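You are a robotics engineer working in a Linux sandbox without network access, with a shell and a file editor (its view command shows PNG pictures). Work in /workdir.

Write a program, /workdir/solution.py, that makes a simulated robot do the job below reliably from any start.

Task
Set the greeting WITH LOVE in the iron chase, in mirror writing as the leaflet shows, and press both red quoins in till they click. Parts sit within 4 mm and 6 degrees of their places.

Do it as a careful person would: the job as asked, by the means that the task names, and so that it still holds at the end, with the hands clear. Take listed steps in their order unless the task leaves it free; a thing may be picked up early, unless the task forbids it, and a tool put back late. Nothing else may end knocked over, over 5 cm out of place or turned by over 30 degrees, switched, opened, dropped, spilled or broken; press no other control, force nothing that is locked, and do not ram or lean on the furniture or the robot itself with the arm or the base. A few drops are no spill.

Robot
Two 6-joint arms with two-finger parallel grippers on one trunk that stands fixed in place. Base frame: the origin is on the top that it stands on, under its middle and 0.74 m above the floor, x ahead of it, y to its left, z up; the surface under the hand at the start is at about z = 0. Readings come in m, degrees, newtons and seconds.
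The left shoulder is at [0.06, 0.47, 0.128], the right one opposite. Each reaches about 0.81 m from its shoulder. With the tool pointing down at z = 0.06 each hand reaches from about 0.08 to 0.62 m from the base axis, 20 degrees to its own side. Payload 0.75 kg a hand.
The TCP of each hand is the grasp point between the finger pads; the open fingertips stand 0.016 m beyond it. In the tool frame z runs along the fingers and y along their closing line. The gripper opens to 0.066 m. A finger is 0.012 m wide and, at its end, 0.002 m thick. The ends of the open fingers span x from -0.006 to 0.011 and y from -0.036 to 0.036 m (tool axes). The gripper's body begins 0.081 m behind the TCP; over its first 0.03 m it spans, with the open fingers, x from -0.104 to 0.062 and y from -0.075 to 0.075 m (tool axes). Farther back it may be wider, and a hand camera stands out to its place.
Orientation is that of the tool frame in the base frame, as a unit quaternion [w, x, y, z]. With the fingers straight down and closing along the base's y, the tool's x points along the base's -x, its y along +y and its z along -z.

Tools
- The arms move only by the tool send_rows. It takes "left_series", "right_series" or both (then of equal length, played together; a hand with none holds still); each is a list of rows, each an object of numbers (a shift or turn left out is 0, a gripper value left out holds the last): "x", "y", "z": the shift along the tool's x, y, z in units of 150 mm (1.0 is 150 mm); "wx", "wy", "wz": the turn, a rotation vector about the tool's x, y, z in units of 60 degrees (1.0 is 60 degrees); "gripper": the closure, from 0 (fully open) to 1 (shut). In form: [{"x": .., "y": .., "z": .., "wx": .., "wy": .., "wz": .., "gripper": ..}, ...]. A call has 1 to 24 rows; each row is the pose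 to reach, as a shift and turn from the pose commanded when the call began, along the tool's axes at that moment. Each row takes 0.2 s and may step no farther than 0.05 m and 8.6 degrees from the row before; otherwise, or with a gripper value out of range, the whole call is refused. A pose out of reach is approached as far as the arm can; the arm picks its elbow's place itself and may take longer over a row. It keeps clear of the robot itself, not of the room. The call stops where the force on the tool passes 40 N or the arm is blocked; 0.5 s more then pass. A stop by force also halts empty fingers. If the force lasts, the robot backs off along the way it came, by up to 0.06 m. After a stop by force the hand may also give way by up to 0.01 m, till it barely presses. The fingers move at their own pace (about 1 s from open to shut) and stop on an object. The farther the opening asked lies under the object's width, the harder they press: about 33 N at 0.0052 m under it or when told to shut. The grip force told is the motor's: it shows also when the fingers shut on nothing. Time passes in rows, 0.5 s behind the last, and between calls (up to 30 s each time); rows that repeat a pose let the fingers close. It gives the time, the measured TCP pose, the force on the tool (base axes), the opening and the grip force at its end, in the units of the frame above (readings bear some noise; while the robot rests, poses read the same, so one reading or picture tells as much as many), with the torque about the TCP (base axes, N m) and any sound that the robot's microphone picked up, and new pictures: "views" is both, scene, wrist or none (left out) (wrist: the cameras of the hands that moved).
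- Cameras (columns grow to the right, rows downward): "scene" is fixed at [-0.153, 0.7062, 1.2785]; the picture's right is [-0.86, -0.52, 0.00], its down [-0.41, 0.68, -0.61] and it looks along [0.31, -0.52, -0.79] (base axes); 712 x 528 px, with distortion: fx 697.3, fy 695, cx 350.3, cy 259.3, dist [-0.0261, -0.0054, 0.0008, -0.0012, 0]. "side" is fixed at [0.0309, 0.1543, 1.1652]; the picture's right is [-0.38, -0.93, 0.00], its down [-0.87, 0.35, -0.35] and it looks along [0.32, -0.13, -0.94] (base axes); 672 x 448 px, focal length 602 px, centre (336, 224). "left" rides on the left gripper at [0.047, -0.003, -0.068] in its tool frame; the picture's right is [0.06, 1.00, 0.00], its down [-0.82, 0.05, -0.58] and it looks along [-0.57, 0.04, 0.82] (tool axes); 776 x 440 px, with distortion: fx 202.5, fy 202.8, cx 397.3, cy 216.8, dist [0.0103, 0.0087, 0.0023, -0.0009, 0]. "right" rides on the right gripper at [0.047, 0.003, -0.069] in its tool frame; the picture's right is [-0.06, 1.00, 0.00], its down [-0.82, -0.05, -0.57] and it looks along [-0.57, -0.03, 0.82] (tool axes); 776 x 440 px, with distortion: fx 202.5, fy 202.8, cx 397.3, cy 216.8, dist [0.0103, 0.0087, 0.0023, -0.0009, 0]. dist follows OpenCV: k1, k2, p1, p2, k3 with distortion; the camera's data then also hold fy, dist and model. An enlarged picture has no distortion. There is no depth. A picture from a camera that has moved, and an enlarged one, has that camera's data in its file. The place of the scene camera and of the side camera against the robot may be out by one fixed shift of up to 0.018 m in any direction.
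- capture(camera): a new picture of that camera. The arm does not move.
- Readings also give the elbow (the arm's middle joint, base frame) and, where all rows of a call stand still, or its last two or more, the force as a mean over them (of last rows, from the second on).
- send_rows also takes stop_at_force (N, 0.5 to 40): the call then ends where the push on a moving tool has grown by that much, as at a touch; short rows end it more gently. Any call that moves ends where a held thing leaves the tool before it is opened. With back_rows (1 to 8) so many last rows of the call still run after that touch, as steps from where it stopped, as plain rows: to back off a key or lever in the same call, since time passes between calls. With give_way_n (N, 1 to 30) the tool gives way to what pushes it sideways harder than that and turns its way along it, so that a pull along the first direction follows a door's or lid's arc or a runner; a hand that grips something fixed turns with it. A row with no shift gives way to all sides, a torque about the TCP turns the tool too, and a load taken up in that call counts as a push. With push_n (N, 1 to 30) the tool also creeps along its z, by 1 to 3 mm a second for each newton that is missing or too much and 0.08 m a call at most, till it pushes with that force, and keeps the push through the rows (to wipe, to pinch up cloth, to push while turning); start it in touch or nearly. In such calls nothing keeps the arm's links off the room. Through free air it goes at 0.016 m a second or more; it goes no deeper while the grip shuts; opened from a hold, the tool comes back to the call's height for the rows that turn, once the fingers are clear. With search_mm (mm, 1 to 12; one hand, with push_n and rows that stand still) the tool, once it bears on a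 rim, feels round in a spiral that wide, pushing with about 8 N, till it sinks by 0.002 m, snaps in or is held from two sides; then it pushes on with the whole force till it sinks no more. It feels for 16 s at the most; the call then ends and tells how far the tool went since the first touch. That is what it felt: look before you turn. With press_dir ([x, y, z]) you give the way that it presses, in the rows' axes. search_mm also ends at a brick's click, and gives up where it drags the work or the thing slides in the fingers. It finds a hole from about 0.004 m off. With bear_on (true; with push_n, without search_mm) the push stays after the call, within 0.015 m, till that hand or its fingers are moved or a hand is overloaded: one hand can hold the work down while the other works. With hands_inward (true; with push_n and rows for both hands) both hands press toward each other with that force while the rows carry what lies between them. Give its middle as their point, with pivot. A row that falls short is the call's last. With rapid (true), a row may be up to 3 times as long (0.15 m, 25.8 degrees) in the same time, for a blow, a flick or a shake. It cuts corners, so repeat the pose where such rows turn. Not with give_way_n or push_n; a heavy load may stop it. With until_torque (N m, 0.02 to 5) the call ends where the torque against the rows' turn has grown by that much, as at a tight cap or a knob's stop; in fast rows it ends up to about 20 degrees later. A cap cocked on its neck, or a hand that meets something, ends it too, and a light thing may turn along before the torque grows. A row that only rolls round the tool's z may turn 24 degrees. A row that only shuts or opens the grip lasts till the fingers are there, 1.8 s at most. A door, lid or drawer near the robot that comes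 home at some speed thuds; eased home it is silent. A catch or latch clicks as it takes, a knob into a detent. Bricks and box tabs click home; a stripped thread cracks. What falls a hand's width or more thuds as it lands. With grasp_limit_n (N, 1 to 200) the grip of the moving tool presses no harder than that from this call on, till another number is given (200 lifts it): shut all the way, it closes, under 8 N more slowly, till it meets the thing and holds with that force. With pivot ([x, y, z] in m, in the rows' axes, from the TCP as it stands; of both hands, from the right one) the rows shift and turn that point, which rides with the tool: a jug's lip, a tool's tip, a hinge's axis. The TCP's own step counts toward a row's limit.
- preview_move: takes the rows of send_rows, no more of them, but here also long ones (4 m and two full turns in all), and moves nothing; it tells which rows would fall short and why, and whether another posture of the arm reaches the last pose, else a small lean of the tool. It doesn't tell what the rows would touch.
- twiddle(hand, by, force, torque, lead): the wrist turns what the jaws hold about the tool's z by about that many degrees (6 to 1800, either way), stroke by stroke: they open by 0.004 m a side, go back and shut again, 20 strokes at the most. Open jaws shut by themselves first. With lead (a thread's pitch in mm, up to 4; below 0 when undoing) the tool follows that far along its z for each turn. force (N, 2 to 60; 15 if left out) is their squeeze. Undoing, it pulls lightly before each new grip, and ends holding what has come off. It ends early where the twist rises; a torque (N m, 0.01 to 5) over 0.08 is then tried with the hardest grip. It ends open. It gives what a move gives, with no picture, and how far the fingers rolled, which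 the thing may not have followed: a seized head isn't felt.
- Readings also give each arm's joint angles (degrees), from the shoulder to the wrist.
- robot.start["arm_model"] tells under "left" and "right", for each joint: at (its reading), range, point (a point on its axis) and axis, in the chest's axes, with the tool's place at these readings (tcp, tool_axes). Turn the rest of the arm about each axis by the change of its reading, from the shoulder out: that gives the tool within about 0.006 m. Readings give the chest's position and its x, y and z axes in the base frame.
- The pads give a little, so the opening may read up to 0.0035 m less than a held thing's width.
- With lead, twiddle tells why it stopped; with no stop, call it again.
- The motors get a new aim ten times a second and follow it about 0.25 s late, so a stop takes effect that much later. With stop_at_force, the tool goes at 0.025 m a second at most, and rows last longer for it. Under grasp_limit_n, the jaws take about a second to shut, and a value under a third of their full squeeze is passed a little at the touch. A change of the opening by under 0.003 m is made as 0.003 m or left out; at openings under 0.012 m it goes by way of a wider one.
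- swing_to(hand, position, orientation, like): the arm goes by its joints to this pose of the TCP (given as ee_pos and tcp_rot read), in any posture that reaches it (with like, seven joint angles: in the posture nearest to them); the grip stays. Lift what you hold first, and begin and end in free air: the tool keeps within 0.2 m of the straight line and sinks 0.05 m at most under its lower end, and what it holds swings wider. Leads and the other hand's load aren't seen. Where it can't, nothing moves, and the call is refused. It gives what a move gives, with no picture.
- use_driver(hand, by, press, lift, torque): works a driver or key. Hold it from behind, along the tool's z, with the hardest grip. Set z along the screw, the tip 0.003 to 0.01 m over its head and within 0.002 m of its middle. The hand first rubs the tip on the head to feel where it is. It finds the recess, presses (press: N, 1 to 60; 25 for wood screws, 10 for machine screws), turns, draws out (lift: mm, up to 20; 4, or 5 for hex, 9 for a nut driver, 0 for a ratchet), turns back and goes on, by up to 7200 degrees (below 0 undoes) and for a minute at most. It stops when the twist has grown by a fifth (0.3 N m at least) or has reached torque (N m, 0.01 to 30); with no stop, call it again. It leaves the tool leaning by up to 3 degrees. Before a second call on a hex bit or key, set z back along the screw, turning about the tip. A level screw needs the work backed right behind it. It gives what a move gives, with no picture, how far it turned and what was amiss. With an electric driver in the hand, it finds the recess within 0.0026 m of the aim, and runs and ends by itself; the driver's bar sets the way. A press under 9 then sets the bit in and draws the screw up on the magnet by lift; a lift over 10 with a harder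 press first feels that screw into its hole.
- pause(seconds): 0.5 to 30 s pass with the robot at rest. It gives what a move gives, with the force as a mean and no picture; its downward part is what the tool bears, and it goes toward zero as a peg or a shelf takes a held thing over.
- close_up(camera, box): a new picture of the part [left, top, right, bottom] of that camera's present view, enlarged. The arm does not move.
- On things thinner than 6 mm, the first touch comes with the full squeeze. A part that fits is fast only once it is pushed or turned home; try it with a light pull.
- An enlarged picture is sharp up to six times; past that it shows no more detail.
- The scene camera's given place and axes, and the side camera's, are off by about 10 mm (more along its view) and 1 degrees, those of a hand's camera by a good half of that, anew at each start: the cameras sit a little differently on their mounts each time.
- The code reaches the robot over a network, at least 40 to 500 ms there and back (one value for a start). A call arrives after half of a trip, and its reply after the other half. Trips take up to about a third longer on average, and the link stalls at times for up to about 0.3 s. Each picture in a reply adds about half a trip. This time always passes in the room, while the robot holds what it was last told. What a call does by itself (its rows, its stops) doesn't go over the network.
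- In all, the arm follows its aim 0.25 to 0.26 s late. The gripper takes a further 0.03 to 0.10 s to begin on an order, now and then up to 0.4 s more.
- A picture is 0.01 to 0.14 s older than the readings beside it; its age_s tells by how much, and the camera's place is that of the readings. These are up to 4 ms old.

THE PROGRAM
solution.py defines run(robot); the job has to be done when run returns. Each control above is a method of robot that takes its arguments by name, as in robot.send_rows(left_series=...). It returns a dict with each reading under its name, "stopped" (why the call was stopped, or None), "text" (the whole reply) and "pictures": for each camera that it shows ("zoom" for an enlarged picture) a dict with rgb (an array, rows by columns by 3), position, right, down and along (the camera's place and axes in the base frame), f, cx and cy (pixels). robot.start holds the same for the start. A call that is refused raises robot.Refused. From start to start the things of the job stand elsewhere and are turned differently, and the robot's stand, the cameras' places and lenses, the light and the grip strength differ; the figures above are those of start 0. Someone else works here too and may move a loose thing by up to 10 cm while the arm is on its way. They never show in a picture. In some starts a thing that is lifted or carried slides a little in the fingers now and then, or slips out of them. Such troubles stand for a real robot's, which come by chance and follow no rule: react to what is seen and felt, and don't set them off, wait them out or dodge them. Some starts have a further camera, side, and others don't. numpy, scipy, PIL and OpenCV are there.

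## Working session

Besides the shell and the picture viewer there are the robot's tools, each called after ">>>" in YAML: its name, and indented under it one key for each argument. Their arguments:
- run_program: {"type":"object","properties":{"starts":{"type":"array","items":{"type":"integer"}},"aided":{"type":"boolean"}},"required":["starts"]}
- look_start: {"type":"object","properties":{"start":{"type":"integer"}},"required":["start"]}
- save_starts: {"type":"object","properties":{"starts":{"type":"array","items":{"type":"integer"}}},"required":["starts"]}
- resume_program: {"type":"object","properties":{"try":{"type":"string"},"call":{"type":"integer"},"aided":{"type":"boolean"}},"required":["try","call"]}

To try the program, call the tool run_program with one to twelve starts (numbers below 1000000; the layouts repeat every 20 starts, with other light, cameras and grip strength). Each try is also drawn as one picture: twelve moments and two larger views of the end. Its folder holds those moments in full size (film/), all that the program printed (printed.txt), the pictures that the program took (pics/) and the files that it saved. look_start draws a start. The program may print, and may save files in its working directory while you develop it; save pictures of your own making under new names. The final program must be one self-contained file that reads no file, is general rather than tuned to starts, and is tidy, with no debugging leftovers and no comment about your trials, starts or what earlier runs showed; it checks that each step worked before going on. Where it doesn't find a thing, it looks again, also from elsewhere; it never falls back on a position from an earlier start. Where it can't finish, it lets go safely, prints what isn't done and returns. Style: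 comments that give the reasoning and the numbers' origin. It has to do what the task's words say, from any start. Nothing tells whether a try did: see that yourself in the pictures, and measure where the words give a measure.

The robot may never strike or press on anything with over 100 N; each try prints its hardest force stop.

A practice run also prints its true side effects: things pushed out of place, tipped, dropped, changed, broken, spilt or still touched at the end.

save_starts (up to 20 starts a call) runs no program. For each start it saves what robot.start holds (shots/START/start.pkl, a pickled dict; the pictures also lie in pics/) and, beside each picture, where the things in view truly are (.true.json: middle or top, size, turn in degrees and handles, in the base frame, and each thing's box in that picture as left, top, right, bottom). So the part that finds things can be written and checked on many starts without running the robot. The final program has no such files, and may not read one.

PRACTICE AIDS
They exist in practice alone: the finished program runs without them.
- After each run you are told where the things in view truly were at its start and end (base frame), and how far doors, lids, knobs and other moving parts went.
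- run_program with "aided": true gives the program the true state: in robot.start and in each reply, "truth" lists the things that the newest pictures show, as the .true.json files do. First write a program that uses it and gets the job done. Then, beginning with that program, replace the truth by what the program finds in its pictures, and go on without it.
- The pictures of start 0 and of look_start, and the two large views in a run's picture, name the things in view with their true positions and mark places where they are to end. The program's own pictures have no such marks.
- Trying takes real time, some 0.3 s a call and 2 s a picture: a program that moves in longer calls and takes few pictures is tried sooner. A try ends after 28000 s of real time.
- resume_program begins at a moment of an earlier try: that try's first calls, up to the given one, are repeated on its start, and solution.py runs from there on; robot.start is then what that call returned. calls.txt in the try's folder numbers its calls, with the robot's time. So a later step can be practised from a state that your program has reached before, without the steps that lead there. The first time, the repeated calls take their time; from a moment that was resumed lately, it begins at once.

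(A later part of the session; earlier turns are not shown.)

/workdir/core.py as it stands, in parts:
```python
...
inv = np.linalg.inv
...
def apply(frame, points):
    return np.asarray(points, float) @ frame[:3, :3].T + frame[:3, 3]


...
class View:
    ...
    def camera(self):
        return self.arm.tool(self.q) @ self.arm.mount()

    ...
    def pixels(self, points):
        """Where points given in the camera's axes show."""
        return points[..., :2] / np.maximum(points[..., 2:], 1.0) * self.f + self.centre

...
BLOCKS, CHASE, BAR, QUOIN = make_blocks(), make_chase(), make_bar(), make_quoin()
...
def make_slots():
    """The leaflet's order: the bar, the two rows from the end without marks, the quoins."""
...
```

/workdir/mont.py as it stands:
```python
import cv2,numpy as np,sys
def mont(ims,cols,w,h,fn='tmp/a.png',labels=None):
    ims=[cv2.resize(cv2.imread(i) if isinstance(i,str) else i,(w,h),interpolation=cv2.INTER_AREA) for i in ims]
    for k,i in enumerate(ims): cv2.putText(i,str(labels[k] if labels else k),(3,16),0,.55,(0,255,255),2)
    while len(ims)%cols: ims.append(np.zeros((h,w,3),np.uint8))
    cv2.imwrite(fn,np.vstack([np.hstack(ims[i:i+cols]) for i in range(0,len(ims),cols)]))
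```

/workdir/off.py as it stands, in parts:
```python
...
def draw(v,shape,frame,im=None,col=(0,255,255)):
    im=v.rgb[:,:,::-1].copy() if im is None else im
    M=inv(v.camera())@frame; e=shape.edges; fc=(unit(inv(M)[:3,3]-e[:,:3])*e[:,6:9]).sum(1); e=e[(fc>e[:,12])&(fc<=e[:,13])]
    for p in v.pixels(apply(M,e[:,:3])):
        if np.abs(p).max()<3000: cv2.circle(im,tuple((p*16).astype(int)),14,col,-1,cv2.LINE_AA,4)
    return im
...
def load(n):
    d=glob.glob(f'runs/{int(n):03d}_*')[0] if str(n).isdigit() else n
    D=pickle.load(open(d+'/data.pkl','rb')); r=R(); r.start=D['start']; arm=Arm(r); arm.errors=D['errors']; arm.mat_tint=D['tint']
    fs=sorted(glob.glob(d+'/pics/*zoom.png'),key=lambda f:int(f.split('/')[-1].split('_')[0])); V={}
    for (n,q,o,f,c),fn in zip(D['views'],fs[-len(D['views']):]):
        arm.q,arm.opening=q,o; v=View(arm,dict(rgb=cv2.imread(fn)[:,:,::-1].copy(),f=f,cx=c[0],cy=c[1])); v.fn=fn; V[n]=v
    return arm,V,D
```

>>> run_program:
  starts: [67,87,107,84,85]
  aided: true

```text
start 67: the program ran to its end; ended at 1875 s after 1828 calls; force stops 0; side effects: none; picture: runs/034_start67/film.png
truly, at the start (base frame, m): iron chase middle [0.35, -0.217, 0.017], turned -90.0 degrees; wooden spacing bar middle [0.485, -0.217, 0.023], turned -90.0 degrees; letter o block middle [0.393, -0.049, 0.021], turned 122.0 degrees; letter t block middle [0.441, -0.189, 0.021], turned 91.0 degrees; heart block middle [0.212, 0.018, 0.021], turned -90.0 degrees; letter w block middle [0.215, -0.221, 0.021], turned -47.0 degrees; letter e block middle [0.497, 0.044, 0.021], turned -162.0 degrees; letter v block middle [0.21, -0.124, 0.021], turned -176.0 degrees; letter h block middle [0.243, -0.477, 0.021], turned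 153.0 degrees; letter l block middle [0.237, -0.279, 0.021], turned 170.0 degrees; hexagon block middle [0.348, -0.464, 0.021], turned -97.0 degrees; letter i block middle [0.499, -0.354, 0.021], turned 81.0 degrees; red spring quoin middle [0.247, -0.354, 0.019], turned -38.0 degrees; red spring quoin middle [0.172, -0.408, 0.011], turned -28.0 degrees; brown spacer strip middle [0.455, 0.387, 0.021], turned -90.0 degrees; teal back cover middle [0.35, 0.387, 0.037], turned -90.0 degrees
truly, at the end (base frame, m): iron chase middle [0.35, -0.217, 0.017], turned -90.0 degrees; wooden spacing bar middle [0.35, -0.217, 0.022], turned -90.0 degrees; letter o block middle [0.32, -0.232, 0.028], turned -90.0 degrees; letter t block middle [0.379, -0.234, 0.028], turned -90.0 degrees; heart block middle [0.32, -0.289, 0.028], turned -90.0 degrees; letter w block middle [0.379, -0.284, 0.028], turned -90.0 degrees; letter e block middle [0.32, -0.167, 0.028], turned -90.0 degrees; letter v block middle [0.32, -0.198, 0.028], turned -90.0 degrees; letter h block middle [0.379, -0.204, 0.028], turned 90.0 degrees; letter l block middle [0.32, -0.262, 0.028], turned -90.0 degrees; hexagon block middle [0.379, -0.171, 0.028], turned -90.0 degrees; letter i block middle [0.379, -0.256, 0.028], turned -90.0 degrees; red spring quoin middle [0.379, -0.142, 0.026], turned -90.0 degrees; red spring quoin middle [0.458, -0.326, 0.026], turned -1.0 degrees; letter f block middle [0.344, -0.377, 0.021], turned -88.0 degrees; green project board middle [0.38, -0.217, 0.009], turned -90.0 degrees
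Trying again: the arm stopped: stopped in row 8 (right hand): the held thing left the tool; the commanded pose is now the measured one
Trying again: that grip is out of reach
Trying again: it is no longer as it was seen
Trying again: it is no longer as it was seen
Trying again: it is no longer as it was seen
Trying again: it stands on its head
Trying again: it is no longer as it was seen
Trying again: it is no longer as it was seen
Trying again: it is no longer as it was seen
Trying again: it is no longer as it was seen
Trying again: it stands on its head
Trying again: it stands on its head
Trying again: it is no longer as it was seen
Traceback (most recent call last):
  File "solution.py", line 2187, in run
    job.work(); print('DONE', _S['n'], 'troubles', _S.get('tr',0), [s.shape.name for s in job.amiss])
    ~~~~~~~~^^
  File "solution.py", line 2096, in work
    raise Trouble('no headway')
<run_path>.Trouble: no headway

start 87: the program ran to its end; ended at 1215 s after 847 calls; force stops 0; side effects: none; picture: runs/034_start87/film.png
truly, at the start (base frame, m): iron chase middle [0.35, -0.217, 0.017], turned -90.0 degrees; wooden spacing bar middle [0.485, -0.217, 0.023], turned -90.0 degrees; letter o block middle [0.393, -0.049, 0.021], turned 122.0 degrees; letter t block middle [0.441, -0.189, 0.021], turned 91.0 degrees; heart block middle [0.212, 0.018, 0.021], turned -90.0 degrees; letter w block middle [0.215, -0.221, 0.021], turned -47.0 degrees; letter e block middle [0.497, 0.044, 0.021], turned -162.0 degrees; letter v block middle [0.21, -0.124, 0.021], turned -176.0 degrees; letter h block middle [0.243, -0.477, 0.021], turned 153.0 degrees; letter l block middle [0.237, -0.279, 0.021], turned 170.0 degrees; hexagon block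 middle [0.348, -0.464, 0.021], turned -97.0 degrees; letter i block middle [0.499, -0.354, 0.021], turned 81.0 degrees; red spring quoin middle [0.247, -0.354, 0.019], turned -38.0 degrees; red spring quoin middle [0.172, -0.408, 0.011], turned -28.0 degrees; brown spacer strip middle [0.455, 0.387, 0.021], turned -90.0 degrees; teal back cover middle [0.35, 0.387, 0.037], turned -90.0 degrees
truly, at the end (base frame, m): iron chase middle [0.35, -0.218, 0.017], turned -90.0 degrees; wooden spacing bar middle [0.35, -0.218, 0.022], turned -90.0 degrees; letter o block middle [0.321, -0.233, 0.028], turned -90.0 degrees; letter t block middle [0.379, -0.234, 0.028], turned -90.0 degrees; heart block middle [0.321, -0.29, 0.028], turned -90.0 degrees; letter w block middle [0.379, -0.285, 0.028], turned -90.0 degrees; letter e block middle [0.321, -0.168, 0.028], turned -90.0 degrees; letter v block middle [0.321, -0.198, 0.028], turned -90.0 degrees; letter h block middle [0.379, -0.204, 0.028], turned 90.0 degrees; letter l block middle [0.321, -0.263, 0.028], turned -90.0 degrees; hexagon block middle [0.379, -0.172, 0.028], turned -90.0 degrees; letter i block middle [0.379, -0.257, 0.028], turned 90.0 degrees; red spring quoin middle [0.379, -0.142, 0.026], turned -91.0 degrees; red spring quoin middle [0.321, -0.142, 0.026], turned -90.0 degrees; brown spacer strip middle [0.455, 0.387, 0.021], turned -90.0 degrees; teal back cover middle [0.35, 0.387, 0.037], turned -90.0 degrees
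DONE 847 troubles 0 []

start 107: the program ran to its end; ended at 1270 s after 923 calls; force stops 0; side effects: none; picture: runs/034_start107/film.png
truly, at the start (base frame, m): iron chase middle [0.35, -0.217, 0.017], turned -90.0 degrees; wooden spacing bar middle [0.485, -0.217, 0.023], turned -90.0 degrees; letter o block middle [0.393, -0.049, 0.021], turned 122.0 degrees; letter t block middle [0.441, -0.189, 0.021], turned 91.0 degrees; heart block middle [0.212, 0.018, 0.021], turned -90.0 degrees; letter w block middle [0.215, -0.221, 0.021], turned -47.0 degrees; letter e block middle [0.497, 0.044, 0.021], turned -162.0 degrees; letter v block middle [0.21, -0.124, 0.021], turned -176.0 degrees; letter h block middle [0.243, -0.477, 0.021], turned 153.0 degrees; letter l block middle [0.237, -0.279, 0.021], turned 170.0 degrees; hexagon block middle [0.348, -0.464, 0.021], turned -97.0 degrees; letter i block middle [0.499, -0.354, 0.021], turned 81.0 degrees; red spring quoin middle [0.247, -0.354, 0.019], turned -38.0 degrees; red spring quoin middle [0.172, -0.408, 0.011], turned -28.0 degrees; brown spacer strip middle [0.455, 0.387, 0.021], turned -90.0 degrees; teal back cover middle [0.35, 0.387, 0.037], turned -90.0 degrees
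truly, at the end (base frame, m): iron chase middle [0.35, -0.218, 0.017], turned -90.0 degrees; wooden spacing bar middle [0.35, -0.218, 0.022], turned -90.0 degrees; letter o block middle [0.32, -0.233, 0.028], turned -90.0 degrees; letter t block middle [0.379, -0.234, 0.028], turned -90.0 degrees; heart block middle [0.32, -0.29, 0.028], turned -90.0 degrees; letter w block middle [0.379, -0.285, 0.028], turned -90.0 degrees; letter e block middle [0.32, -0.168, 0.028], turned -90.0 degrees; letter v block middle [0.32, -0.198, 0.028], turned -90.0 degrees; letter h block middle [0.379, -0.204, 0.028], turned -90.0 degrees; letter l block middle [0.321, -0.263, 0.028], turned -90.0 degrees; hexagon block middle [0.379, -0.172, 0.028], turned 90.0 degrees; letter i block middle [0.379, -0.257, 0.028], turned 90.0 degrees; red spring quoin middle [0.379, -0.142, 0.026], turned -89.0 degrees; red spring quoin middle [0.321, -0.142, 0.026], turned -89.0 degrees; brown spacer strip middle [0.455, 0.387, 0.021], turned -90.0 degrees; green project board middle [0.38, -0.217, 0.009], turned -90.0 degrees
DONE 923 troubles 0 ['quoin']

start 84: the program ran to its end; ended at 997 s after 796 calls; force stops 0; side effects: none; picture: runs/034_start84/film.png
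truly, at the start (base frame, m): iron chase middle [0.35, -0.217, 0.017], turned -90.0 degrees; wooden spacing bar middle [0.485, -0.217, 0.023], turned -90.0 degrees; letter o block middle [0.146, -0.178, 0.012], turned -111.0 degrees; letter t block middle [0.498, 0.064, 0.021], turned 59.0 degrees; heart block middle [0.395, 0.028, 0.021], turned -174.0 degrees; letter w block middle [0.241, -0.234, 0.021], turned -163.0 degrees; letter e block middle [0.419, -0.066, 0.021], turned -77.0 degrees; letter v block middle [0.205, -0.092, 0.021], turned 136.0 degrees; letter h block middle [0.183, -0.428, 0.016], turned 8.0 degrees; letter l block middle [0.216, -0.331, 0.021], turned 56.0 degrees; hexagon block middle [0.279, -0.439, 0.021], turned 45.0 degrees; letter i block middle [0.434, -0.354, 0.021], turned -157.0 degrees; red spring quoin middle [0.478, -0.395, 0.019], turned -163.0 degrees; red spring quoin middle [0.187, -0.477, 0.015], turned 82.0 degrees; letter f block middle [0.344, -0.377, 0.021], turned -88.0 degrees; brown spacer strip middle [0.455, 0.387, 0.021], turned -90.0 degrees
truly, at the end (base frame, m): iron chase middle [0.35, -0.218, 0.017], turned -90.0 degrees; wooden spacing bar middle [0.35, -0.217, 0.022], turned -90.0 degrees; letter o block middle [0.32, -0.233, 0.028], turned -90.0 degrees; letter t block middle [0.379, -0.234, 0.028], turned -90.0 degrees; heart block middle [0.32, -0.29, 0.028], turned -90.0 degrees; letter w block middle [0.379, -0.285, 0.028], turned -90.0 degrees; letter e block middle [0.321, -0.168, 0.028], turned -90.0 degrees; letter v block middle [0.32, -0.198, 0.028], turned -90.0 degrees; letter h block middle [0.379, -0.204, 0.028], turned 90.0 degrees; letter l block middle [0.32, -0.263, 0.028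], turned -90.0 degrees; hexagon block middle [0.379, -0.172, 0.028], turned 90.0 degrees; letter i block middle [0.379, -0.257, 0.028], turned -90.0 degrees; red spring quoin middle [0.321, -0.142, 0.026], turned -91.0 degrees; red spring quoin middle [0.379, -0.142, 0.026], turned 90.0 degrees; green project board middle [0.38, -0.217, 0.009], turned -90.0 degrees; letter f block middle [0.344, -0.377, 0.021], turned -88.0 degrees
Trying again: the fingers did not get round it
Trying again: the fingers did not get round it
DONE 796 troubles 2 []

start 85: the program ran to its end; ended at 1060 s after 812 calls; force stops 0; side effects: none; picture: runs/034_start85/film.png
truly, at the start (base frame, m): iron chase middle [0.35, -0.217, 0.017], turned -90.0 degrees; wooden spacing bar middle [0.485, -0.217, 0.023], turned -90.0 degrees; letter o block middle [0.231, -0.072, 0.021], turned 79.0 degrees; letter t block middle [0.41, -0.004, 0.021], turned -47.0 degrees; heart block middle [0.292, 0.081, 0.017], turned 80.0 degrees; letter w block middle [0.164, -0.231, 0.012], turned 94.0 degrees; letter e block middle [0.491, -0.003, 0.021], turned 142.0 degrees; letter v block middle [0.178, -0.34, 0.016], turned 127.0 degrees; letter h block middle [0.441, -0.333, 0.021], turned 2.0 degrees; letter l block middle [0.27, -0.383, 0.021], turned -46.0 degrees; hexagon block middle [0.234, -0.161, 0.021], turned -49.0 degrees; letter i block middle [0.44, -0.221, 0.021], turned -169.0 degrees; red spring quoin middle [0.185, -0.409, 0.014], turned -54.0 degrees; red spring quoin middle [0.499, -0.417, 0.019], turned 138.0 degrees; brown spacer strip middle [0.455, 0.387, 0.021], turned -90.0 degrees; teal back cover middle [0.35, 0.387, 0.037], turned -90.0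 degrees
truly, at the end (base frame, m): iron chase middle [0.35, -0.217, 0.017], turned -90.0 degrees; wooden spacing bar middle [0.35, -0.218, 0.022], turned -90.0 degrees; letter o block middle [0.321, -0.232, 0.028], turned 90.0 degrees; letter t block middle [0.379, -0.234, 0.028], turned -90.0 degrees; heart block middle [0.321, -0.289, 0.028], turned -90.0 degrees; letter w block middle [0.379, -0.284, 0.028], turned -90.0 degrees; letter e block middle [0.32, -0.168, 0.028], turned -90.0 degrees; letter v block middle [0.32, -0.198, 0.028], turned -90.0 degrees; letter h block middle [0.379, -0.204, 0.028], turned 90.0 degrees; letter l block middle [0.321, -0.262, 0.028], turned -90.0 degrees; hexagon block middle [0.379, -0.171, 0.028], turned -90.0 degrees; letter i block middle [0.379, -0.256, 0.028], turned -90.0 degrees; red spring quoin middle [0.321, -0.142, 0.026], turned -90.0 degrees; red spring quoin middle [0.379, -0.142, 0.026], turned 89.0 degrees; brown spacer strip middle [0.455, 0.387, 0.021], turned -90.0 degrees; teal back cover middle [0.35, 0.387, 0.037], turned -90.0 degrees
Trying again: that grip is out of reach
DONE 812 troubles 1 []
```

```bash
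cd /workdir && n=$(grep -n "inspect quoin" runs/034_start67/log.txt | head -1 | cut -d: -f1); tail -n +$n runs/034_start67/log.txt | grep -v -E "preview|press|seated [A-Zh]" | cut -c1-210 | head -130; echo; tail -n 22 runs/034_start107/log.txt | grep -v -E "preview|press|seated [A-Zh]" | cut -c1-200
```

```text
[508] inspect quoin [ 250.97 -341.27   25.5 ] True 0.98 0
[513] take quoin [0. 1. 0.] 0 [ 0.   0.  14.5] 47.0 0.98 [-0.27  0.15 -0.66  0.02  0.05  0.06]
[514]    truth in chase [ 137. -103.   10.] yaw 52.0 tilt 0 mine [ 137.38 -103.24    9.93] 232 0 chase [0.35, -0.217, 0.017] -90.0
[521] down [-0.58 -0.28 -0.22] [0.4, 1.7, -0.2]
[522] gripped 32.3 33.0 [-0.58 -0.19 -0.29 -0.14 -0.13 -0.51]
[528] chase [ 0.36 -0.34  0.86  0.02  0.1  -0.02]
[529] held 0.79 [-0.45 -0.27 -1.65 -0.01 -0.74 -0.36]
[529]    truth in chase [-75.  29.  54.] yaw 0.0 tilt 10 mine [-75.26  29.52  54.39] 0 10 chase [0.35, -0.217, 0.017] -90.0
[535] in [-0.61 -1.13  0.31 -0.01 -0.11  0.11] [3.5, 4.5, 2.7]
[540] seated quoin 1.0 [-2.94  0.28  0.53 -0.04 -0.1  -0.66]
[540]    truth in chase [-76.  30.  18.] yaw 0.0 tilt 0 mine [-76.43  29.85  17.03] -1 0 chase [0.35, -0.217, 0.017] -90.0
[544] seated quoin 1.0 [-2.75  0.4   0.67 -0.05 -0.08 -0.09]
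[560]    TEXT send_rows  [0.3819, -0.1465, 0.0508] [-0.3, -0.7, 16.7] 0.0 ['heard: snap']
[569] inspect quoin [ 175.65 -405.11   11.  ] True 0.66 90
[772] take quoin [0. 0. 1.] 90 [0.  0.  9.5] 33.0 0.7 [ 0.    1.19  0.83  0.    0.   -0.  ]
[773]    truth in chase [ 191. -178.    2.] yaw 62.0 tilt 90 mine [ 190.69 -178.6     1.95] 239 90 chase [0.35, -0.217, 0.017] -90.0
[775] down [-0.54  0.    0.19] [-1.2, -1.6, 0.9]
[776] gripped 18.0 19.0 [-0.42  0.51  0.08  0.07 -0.01  0.06]
[820] take quoin [0. 1. 0.] 45 [0.  0.  9.5] 47.0 0.89 [ 6.85 -7.76 -1.14  0.18 -0.3   0.06]
[824] take quoin [0. 1. 0.] 45 [0.  0.  9.5] 47.0 0.9 [ 0.    0.6  -0.11  0.    0.    0.  ]
[825]    truth in chase [  10. -105.   11.] yaw 267.0 tilt 90 mine [  10.14 -103.41   11.47] 89 90 chase [0.35, -0.217, 0.017] -90.0
[835] down [ 0.56 -0.32 -1.87] [-0.2, -3.1, 0.5]
[836] gripped 32.3 33.0 [ 1.52  0.31 -0.95 -0.1   0.58  0.68]
[838]    TEXT send_rows stopped in row 8 (right hand): the held thing left the tool; the comma [0.2388, -0.2242, 0.0858] [-0.2, 0.1, -0.9] 0.0 ['stopped in row 8 (right hand): the held thing left the tool; the 
[838] TROUBLE Trouble('the arm stopped: stopped in row 8 (right hand): the held thing left the tool; the commanded pose is now the measured one')
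[849] inspect quoin [ 248.47 -222.02    9.  ] False 0.66 90
[853] inspect quoin [ 213.44 -214.25   20.03] True 1.12 180
[890] take quoin [-1.  0.  0.] 150 [0.  0.  9.5] 36.0 1.11 [-0.01  0.66  4.27 -0.44  0.03 -0.17]
[890] TROUBLE Trouble('that grip is out of reach')
[927] seated quoin 1.0 [-2.18 -0.23  0.48 -0.04 -0.04 -0.19]
[935] inspect quoin [ 212.31 -213.79   16.74] True 1.11 180
[970] take quoin [1. 0. 0.] 150 [0.  0.  9.5] 36.0 0.96 [ 0.51 -1.17  5.29  0.28 -0.07 -0.17]
[974] take quoin [1. 0. 0.] 150 [0.  0.  9.5] 36.0 0.96 [ 0.03  0.26 -0.17  0.03 -0.01 -0.03]
[975]    truth in chase [   2. -140.   10.] yaw 246.0 tilt 180 mine [   2.36 -140.29    7.6 ] 246 180 chase [0.35, -0.217, 0.017] -90.0
[980] down [-0.24  0.63  1.07] [0.1, -0.1, 0.0]
[981] gripped 20.7 22.0 [-0.37  0.34 -0.97 -0.04  0.01  0.  ]
[1031] take quoin [-1.  0.  0.] 45 [0.  9.5 9.5] 36.0 0.87 [-2.33  1.48 -0.76  0.01  6.   -0.03]
[1035] take quoin [-1.  0.  0.] 45 [0.  9.5 9.5] 36.0 0.87 [ 3.25 -0.54  0.38 -0.01 -6.    0.03]
[1039] take quoin [-1.  0.  0.] 45 [0.  9.5 9.5] 36.0 0.87 [ 1.48  0.56 -0.26 -0.01 -6.    0.03]
[1040] TROUBLE Trouble('it is no longer as it was seen')
[1049] inspect quoin [ 245.   -157.16   26.37] True 0.96 90
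[1083] take quoin [1. 0. 0.] 45 [0.  0.  9.5] 36.0 0.95 [ 1.2   0.   -0.58  0.   -6.   -0.  ]
[1087] take quoin [1. 0. 0.] 45 [0.  0.  9.5] 36.0 0.96 [-3.95  0.    1.04 -0.   12.   -0.  ]
[1091] take quoin [1. 0. 0.] 45 [0.  0.  9.5] 36.0 0.95 [  4.36   0.     0.35   0.   -12.     0.  ]
[1092] TROUBLE Trouble('it is no longer as it was seen')
[1100] inspect quoin [ 241.27 -156.1    25.5 ] True 0.97 90
[1134] take quoin [-1.  0.  0.] 45 [0.  0.  9.5] 36.0 0.97 [-2.34  0.6  -0.23  0.    6.    0.  ]
[1138] take quoin [-1.  0.  0.] 45 [0.  0.  9.5] 36.0 0.97 [ 2.81  0.28 -0.06  0.   -6.   -0.  ]
[1142] take quoin [-1.  0.  0.] 45 [0.  0.  9.5] 36.0 0.97 [ 1.47 -0.34  0.23  0.   -6.   -0.  ]
[1143] TROUBLE Trouble('it is no longer as it was seen')
[1180] seated quoin 1.0 [-2.14 -0.25  0.65 -0.04 -0.   -0.16]
[1188] inspect quoin [ 241.87 -157.35   25.5 ] True 0.97 90
[1222] take quoin [1. 0. 0.] 45 [ 0.  0. 12.] 36.0 0.95 [-0.14  0.    0.04  0.   -0.   -0.  ]
[1223]    truth in chase [ -56. -109.   17.] yaw 119.0 tilt 90 mine [ -56.6  -109.94   17.34] -61 90 chase [0.35, -0.217, 0.017] -90.0
[1228] down [0.39 0.1  0.5 ] [0.0, -2.6, -0.5]
[1229] gripped 20.7 22.0 [0.02 0.02 0.57 0.18 0.16 0.01]
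[1252] TROUBLE Trouble('it stands on its head')
[1292] take quoin [-1.  0.  0.] 150 [ 0.  0. 12.] 36.0 1.11 [ 0.2   0.4   3.58 -0.45 -0.22 -0.37]
[1293]    truth in chase [   4. -109.   10.] yaw 179.0 tilt 180 mine [   3.16 -108.21    7.44] 179 180 chase [0.35, -0.217, 0.017] -90.0
[1301] down [-0.01 -0.77 -0.14] [-1.1, 0.7, -2.6]
[1302] gripped 20.7 22.0 [-0.73 -0.5   0.5  -0.08 -0.7   0.28]
[1353] take quoin [1. 0. 0.] 45 [ 0.  -9.5  9.5] 36.0 0.87 [ 2.07 -0.63 -0.31  0.02 -6.   -0.02]
[1357] take quoin [1. 0. 0.] 45 [ 0.  -9.5  9.5] 36.0 0.87 [-3.09 -0.3  -0.1  -0.02  6.    0.02]
[1361] take quoin [1. 0. 0.] 45 [ 0.  -9.5  9.5] 36.0 0.87 [-1.74  0.27  0.2  -0.02  6.    0.02]
[1362] TROUBLE Trouble('it is no longer as it was seen')
[1371] inspect quoin [ 244.76 -162.16   26.26] True 0.97 90
[1405] take quoin [1. 0. 0.] 60 [0.  0.  9.5] 36.0 0.92 [   9.62   -0.     10.51 -127.28   -0.    127.28]
[1405] TROUBLE Trouble('it is no longer as it was seen')
[1441] seated quoin 1.0 [-2.03 -0.26  0.79 -0.04  0.03 -0.13]
[1449] inspect quoin [ 241.87 -162.04   25.5 ] True 0.97 90
[1483] take quoin [1. 0. 0.] 45 [ 0.  0. 12.] 36.0 0.95 [ 1.81  0.   -0.19  0.   -6.   -0.  ]
[1487] take quoin [1. 0. 0.] 45 [ 0.  0. 12.] 36.0 0.96 [-3.67 -0.    0.33 -0.   12.    0.  ]
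[1491] take quoin [1. 0. 0.] 45 [ 0.  0. 12.] 36.0 0.95 [  3.94   0.     0.98   0.   -12.    -0.  ]
[1492] TROUBLE Trouble('it is no longer as it was seen')
[1500] inspect quoin [ 240.91 -161.44   25.5 ] True 0.97 90
[1534] take quoin [-1.  0.  0.] 45 [ 0.  0. 12.] 36.0 0.97 [-2.34  0.6  -0.23  0.    6.    0.  ]
[1538] take quoin [-1.  0.  0.] 45 [ 0.  0. 12.] 36.0 0.98 [ 2.4  -0.23  0.18  0.   -6.   -0.  ]
[1542] take quoin [-1.  0.  0.] 45 [ 0.  0. 12.] 36.0 0.97 [-2.69  0.04  0.02  0.    6.    0.  ]
[1543] TROUBLE Trouble('it is no longer as it was seen')
[1552] inspect quoin [ 243.66 -160.46   25.9 ] True 0.97 90
[1586] take quoin [1. 0. 0.] 45 [0. 0. 7.] 36.0 0.94 [-0.39  0.   -1.01  0.   -0.   -0.  ]
[1587]    truth in chase [ -51. -110.   17.] yaw -60.0 tilt 90 mine [ -51.3  -109.46   17.28] -60 90 chase [0.35, -0.217, 0.017] -90.0
[1591] down [-0.26 -0.76  0.63] [0.1, -0.9, -1.4]
[1592] gripped 20.7 22.0 [0.67 0.51 0.15 0.27 0.18 0.13]
[1612] TROUBLE Trouble('it stands on its head')
[1648] seated quoin 1.0 [-2.   -0.23  0.98 -0.05  0.06  0.06]
[1656] inspect quoin [ 243.94 -220.04   21.16] True 0.98 0
[1660] TROUBLE Trouble('it stands on its head')
[1698] take quoin [1. 0. 0.] 150 [0.  0.  9.5] 36.0 1.09 [ 0.1  -0.3   4.56  0.33  0.15 -0.24]
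[1702] take quoin [1. 0. 0.] 150 [0.  0.  9.5] 36.0 1.09 [-0.28 -0.12 -0.31 -0.06 -0.   -0.03]
[1703]    truth in chase [   8. -108.   10.] yaw -1.0 tilt 180 mine [   7.08 -108.06    7.44] 179 180 chase [0.35, -0.217, 0.017] -90.0
[1708] down [-0.83 -0.77 -0.25] [1.2, 0.1, -1.2]
[1709] gripped 20.7 22.0 [ 0.27 -1.38 -0.5  -0.01  0.12 -0.15]
[1752] take quoin [1. 0. 0.] 60 [ 0.  0. 12.] 36.0 0.94 [ 10.1    0.17   6.77  -0.14 -89.93  -0.05]
[1752] TROUBLE Trouble('it is no longer as it was seen')
[1760] inspect quoin [ 463.47 -215.96   25.31] True 0.97 90
[1810] take quoin [-1.  0.  0.] 90 [0.  0.  9.5] 36.0 0.95 [-0.8   0.   -0.64  0.    0.   -0.  ]
[1811]    truth in chase [  9. 110.  17.] yaw 89.0 tilt 90 mine [  8.74 111.    15.17] -90 90 chase [0.35, -0.217, 0.017] -90.0
[1817] down [-0.79 -0.66  0.21] [-6.4, -3.8, -1.5]
[1818] gripped 20.7 22.0 [-0.94 -0.11  1.11 -0.22  0.15 -0.18]
[1828] Traceback (most recent call last):
  File "solution.py", line 2187, in run
    job.work(); print('DONE', _S['n'], 'troubles', _S.get('tr',0), [s.shape.name for s in job.amiss])
    ~~~~~~~~^^
  File "solution.py", line 2096, in work
    raise Trouble('no headway')
<run_path>.Trouble: no headway


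[901]    TEXT send_rows  [0.3237, -0.1477, 0.0507] [3.4, 4.7, 16.9] 0.0 ['heard: snap']
[910] seated quoin 0.72 [-4.57  1.76 -5.91 -0.63  0.17  1.96]
[910] seated quoin 0.65 [-1.77  0.47  1.2  -0.08  0.62  0.75]
[914] seated quoin 0.63 [-5.58  1.29 -5.23 -0.62  0.19  2.14]
[919] seated quoin 0.48 [-4.69  0.28 -5.19 -0.61  0.19  1.98]
[923] seated quoin 0.45 [-4.59  0.09 -5.72 -0.61  0.2   3.23]
```

```bash
cd /workdir && for s in 87 107; do n=$(grep -n "inspect quoin" runs/034_start$s/log.txt | head -1 | cut -d: -f1); tail -n +$n runs/034_start$s/log.txt | grep -v -E "preview|press|seated [A-Zh]" | cut -c1-190 | tail -n +12; echo; done; cat > t38.py <<'E'
from off import *
arm,V,D=load('runs/034_start107'); ims=[];lab=[]
ns=sorted(V)[-6:]
for n in ns:
    v=V[n]; im=None
    for s in make_slots()[-2:]: im=draw(v,QUOIN,D['chase']@s.place,im)
    p=v.pixels(apply(inv(v.camera()),apply(D['chase'],np.array([[-76.,0,20]]))))[0].astype(int)
    im=v.rgb[:,:,::-1]
    ims.append(im.copy()); lab.append(str(n))
mont(ims,3,640,400,labels=lab)
E
python t38.py
```

```text
[521] seated quoin 1.0 [-2.64  0.21  0.24 -0.32 -0.11 -0.89]
[537]    TEXT send_rows  [0.3832, -0.1463, 0.0508] [2.0, 2.5, 16.8] 0.0 ['heard: snap']
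[546] inspect quoin [ 174.85 -404.89   11.  ] True 0.57 90
[710] take quoin [ 0.  0. -1.] 90 [0.  0.  9.5] 33.0 0.98 [-0.85 -0.01 -2.29 -3.   -0.    0.  ]
[711]    truth in chase [ 191. -178.    2.] yaw 62.0 tilt 90 mine [ 192.64 -179.65    2.14] 242 90 chase [0.35, -0.217, 0.017] -90.0
[717] down [0.46 0.76 0.7 ] [1.3, -0.8, -1.6]
[718] gripped 18.2 19.0 [-0.71  0.02  0.52  0.26 -0.21  0.71]
[763] take quoin [0. 1. 0.] 45 [0.  0.  9.5] 47.0 0.89 [ 4.82 -6.36 -1.27  0.24 -0.29 -0.16]
[767] take quoin [0. 1. 0.] 45 [0.  0.  9.5] 47.0 0.9 [ 0.    0.6  -0.11  0.    0.    0.  ]
[768]    truth in chase [   5. -109.   11.] yaw 267.0 tilt 90 mine [   5.7  -108.15   11.19] 89 90 chase [0.35, -0.217, 0.017] -90.0
[773] down [-0.37 -0.13  0.13] [-0.7, 1.9, -3.2]
[774] gripped 32.5 33.0 [-0.38  0.36 -0.28 -0.06  0.01 -0.14]
[792] take quoin [0. 1. 0.] 0 [ 0.   0.  14.5] 47.0 0.98 [-0.31  0.17  2.4   0.03  0.    0.38]
[793]    truth in chase [ -56. -109.   10.] yaw 270.0 tilt 0 mine [ -55.93 -109.16   11.25] 90 0 chase [0.35, -0.217, 0.017] -90.0
[797] down [-0.16  0.74  0.33] [-0.4, 0.5, -1.0]
[798] gripped 32.5 33.0 [-0.93 -0.7   0.03  0.11  0.05 -0.09]
[804] chase [ 0.53 -0.43  0.38  0.01 -0.07 -0.14]
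[805] held 0.85 [ 0.09  0.13 -0.91  0.03 -0.19  0.22]
[805]    truth in chase [-78. -32.  55.] yaw 0.0 tilt 9 mine [-78.52 -31.69  55.97] 0 10 chase [0.35, -0.217, 0.017] -90.0
[810] in [-0.1   1.02  1.09 -0.21  0.34 -0.13] [-1.6, 1.6, 1.7]
[815] seated quoin 1.0 [-2.03  0.13  1.31 -0.17  0.5   0.74]
[815]    truth in chase [-75. -29.  18.] yaw 1.0 tilt 0 mine [-75.61 -29.47  17.81] 1 0 chase [0.35, -0.217, 0.017] -90.0
[819] seated quoin 1.0 [-2.16 -0.17  0.14 -0.31 -0.07 -0.68]
[819] seated quoin 1.0 [-1.59 -0.15  1.38 -0.17  0.54  0.67]
[834]    TEXT send_rows  [0.3229, -0.149, 0.0508] [-0.7, -0.1, 16.9] 0.0 ['heard: snap']
[843] seated quoin 1.0 [-2.07 -0.1   0.31 -0.31 -0.04 -0.74]
[843] seated quoin 0.96 [-1.27  0.3   1.39 -0.18  0.58  0.82]

[558] seated quoin 0.58 [-3.03  1.2  -1.53 -0.42  0.1   2.38]
[573]    TEXT send_rows  [0.3842, -0.147, 0.0509] [-3.7, -4.7, 15.1] 0.0 ['heard: snap']
[576]    TEXT send_rows  [0.3845, -0.1473, 0.0509] [-1.6, 0.5, -0.7] 0.0 ['heard: pop']
[577]    TEXT send_rows  [0.3846, -0.1465, 0.0903] [2.7, 2.2, -0.6] 0.0 ['heard: snap']
[582] inspect quoin [ 175.75 -405.95   11.  ] True 0.6 90
[766] take quoin [ 0.  0. -1.] 90 [0.  0.  9.5] 33.0 0.98 [-0.96 -0.01 -0.73 -3.   -0.    0.  ]
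[767]    truth in chase [ 191. -178.    2.] yaw 62.0 tilt 90 mine [ 192.5  -179.94    4.14] 242 90 chase [0.35, -0.217, 0.017] -90.0
[772] down [-0.76  0.25  0.79] [-1.7, -2.7, -0.7]
[773] gripped 18.2 19.0 [ 0.16 -1.    0.22  0.01 -0.16 -0.1 ]
[818] take quoin [0. 1. 0.] 45 [0.  0.  9.5] 47.0 0.95 [ 5.67 -5.79 -0.61 -0.08 -0.15  0.01]
[822] take quoin [0. 1. 0.] 45 [0.  0.  9.5] 47.0 0.95 [ 0.   -0.1  -0.11  0.    0.    0.  ]
[823]    truth in chase [  10. -104.   11.] yaw 268.0 tilt 90 mine [   9.69 -104.09   12.04] 89 90 chase [0.35, -0.217, 0.017] -90.0
[830] down [-0.39 -0.35  0.22] [0.3, 0.5, -0.9]
[831] gripped 32.2 33.0 [-0.37  0.72 -0.23  0.04 -0.   -0.06]
[849] take quoin [0. 1. 0.] 0 [ 0.   0.  14.5] 47.0 0.98 [ 0.42  0.47  2.17  0.24 -0.01  0.34]
[850]    truth in chase [ -47. -104.   10.] yaw 269.0 tilt 0 mine [ -47.44 -104.61   12.25] 90 0 chase [0.35, -0.217, 0.017] -90.0
[853] down [-0.01  0.01 -0.32] [-1.3, -0.1, -1.8]
[854] gripped 32.2 33.0 [-0.55 -0.13 -0.26  0.11  0.01 -0.16]
[860] chase [ 0.35 -0.59  1.15 -0.04 -0.09  0.14]
[861] held 0.83 [-0.82 -0.13 -1.64  0.02  0.2  -0.09]
[861]    truth in chase [-78. -32.  53.] yaw 0.0 tilt 10 mine [-78.11 -31.33  54.29] 0 10 chase [0.35, -0.217, 0.017] -90.0
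[867] in [-0.75  1.35  0.86 -0.01  0.38 -0.19] [1.2, 4.7, 0.4]
[872] seated quoin 0.85 [-2.61  0.38  1.22 -0.08  0.55  0.72]
[872]    truth in chase [-76. -29.  18.] yaw 1.0 tilt 0 mine [-76.2  -29.21  17.72] 1 0 chase [0.35, -0.218, 0.017] -90.0
[876] seated quoin 0.73 [-3.8   1.64 -4.18 -0.53  0.12  2.01]
[876] seated quoin 0.65 [-1.97  0.16  1.15 -0.07  0.59  0.93]
[880] seated quoin 1.0 [-4.7   0.91 -3.63 -0.54  0.14  1.91]
[885] seated quoin 0.39 [-5.1   0.17 -3.27 -0.53  0.13  2.24]
[889] seated quoin 0.25 [-5.04  0.86 -3.97 -0.54  0.14  3.12]
[901]    TEXT send_rows  [0.3237, -0.1477, 0.0507] [3.4, 4.7, 16.9] 0.0 ['heard: snap']
[910] seated quoin 0.72 [-4.57  1.76 -5.91 -0.63  0.17  1.96]
[910] seated quoin 0.65 [-1.77  0.47  1.2  -0.08  0.62  0.75]
[914] seated quoin 0.63 [-5.58  1.29 -5.23 -0.62  0.19  2.14]
[919] seated quoin 0.48 [-4.69  0.28 -5.19 -0.61  0.19  1.98]
[923] seated quoin 0.45 [-4.59  0.09 -5.72 -0.61  0.2   3.23]
```

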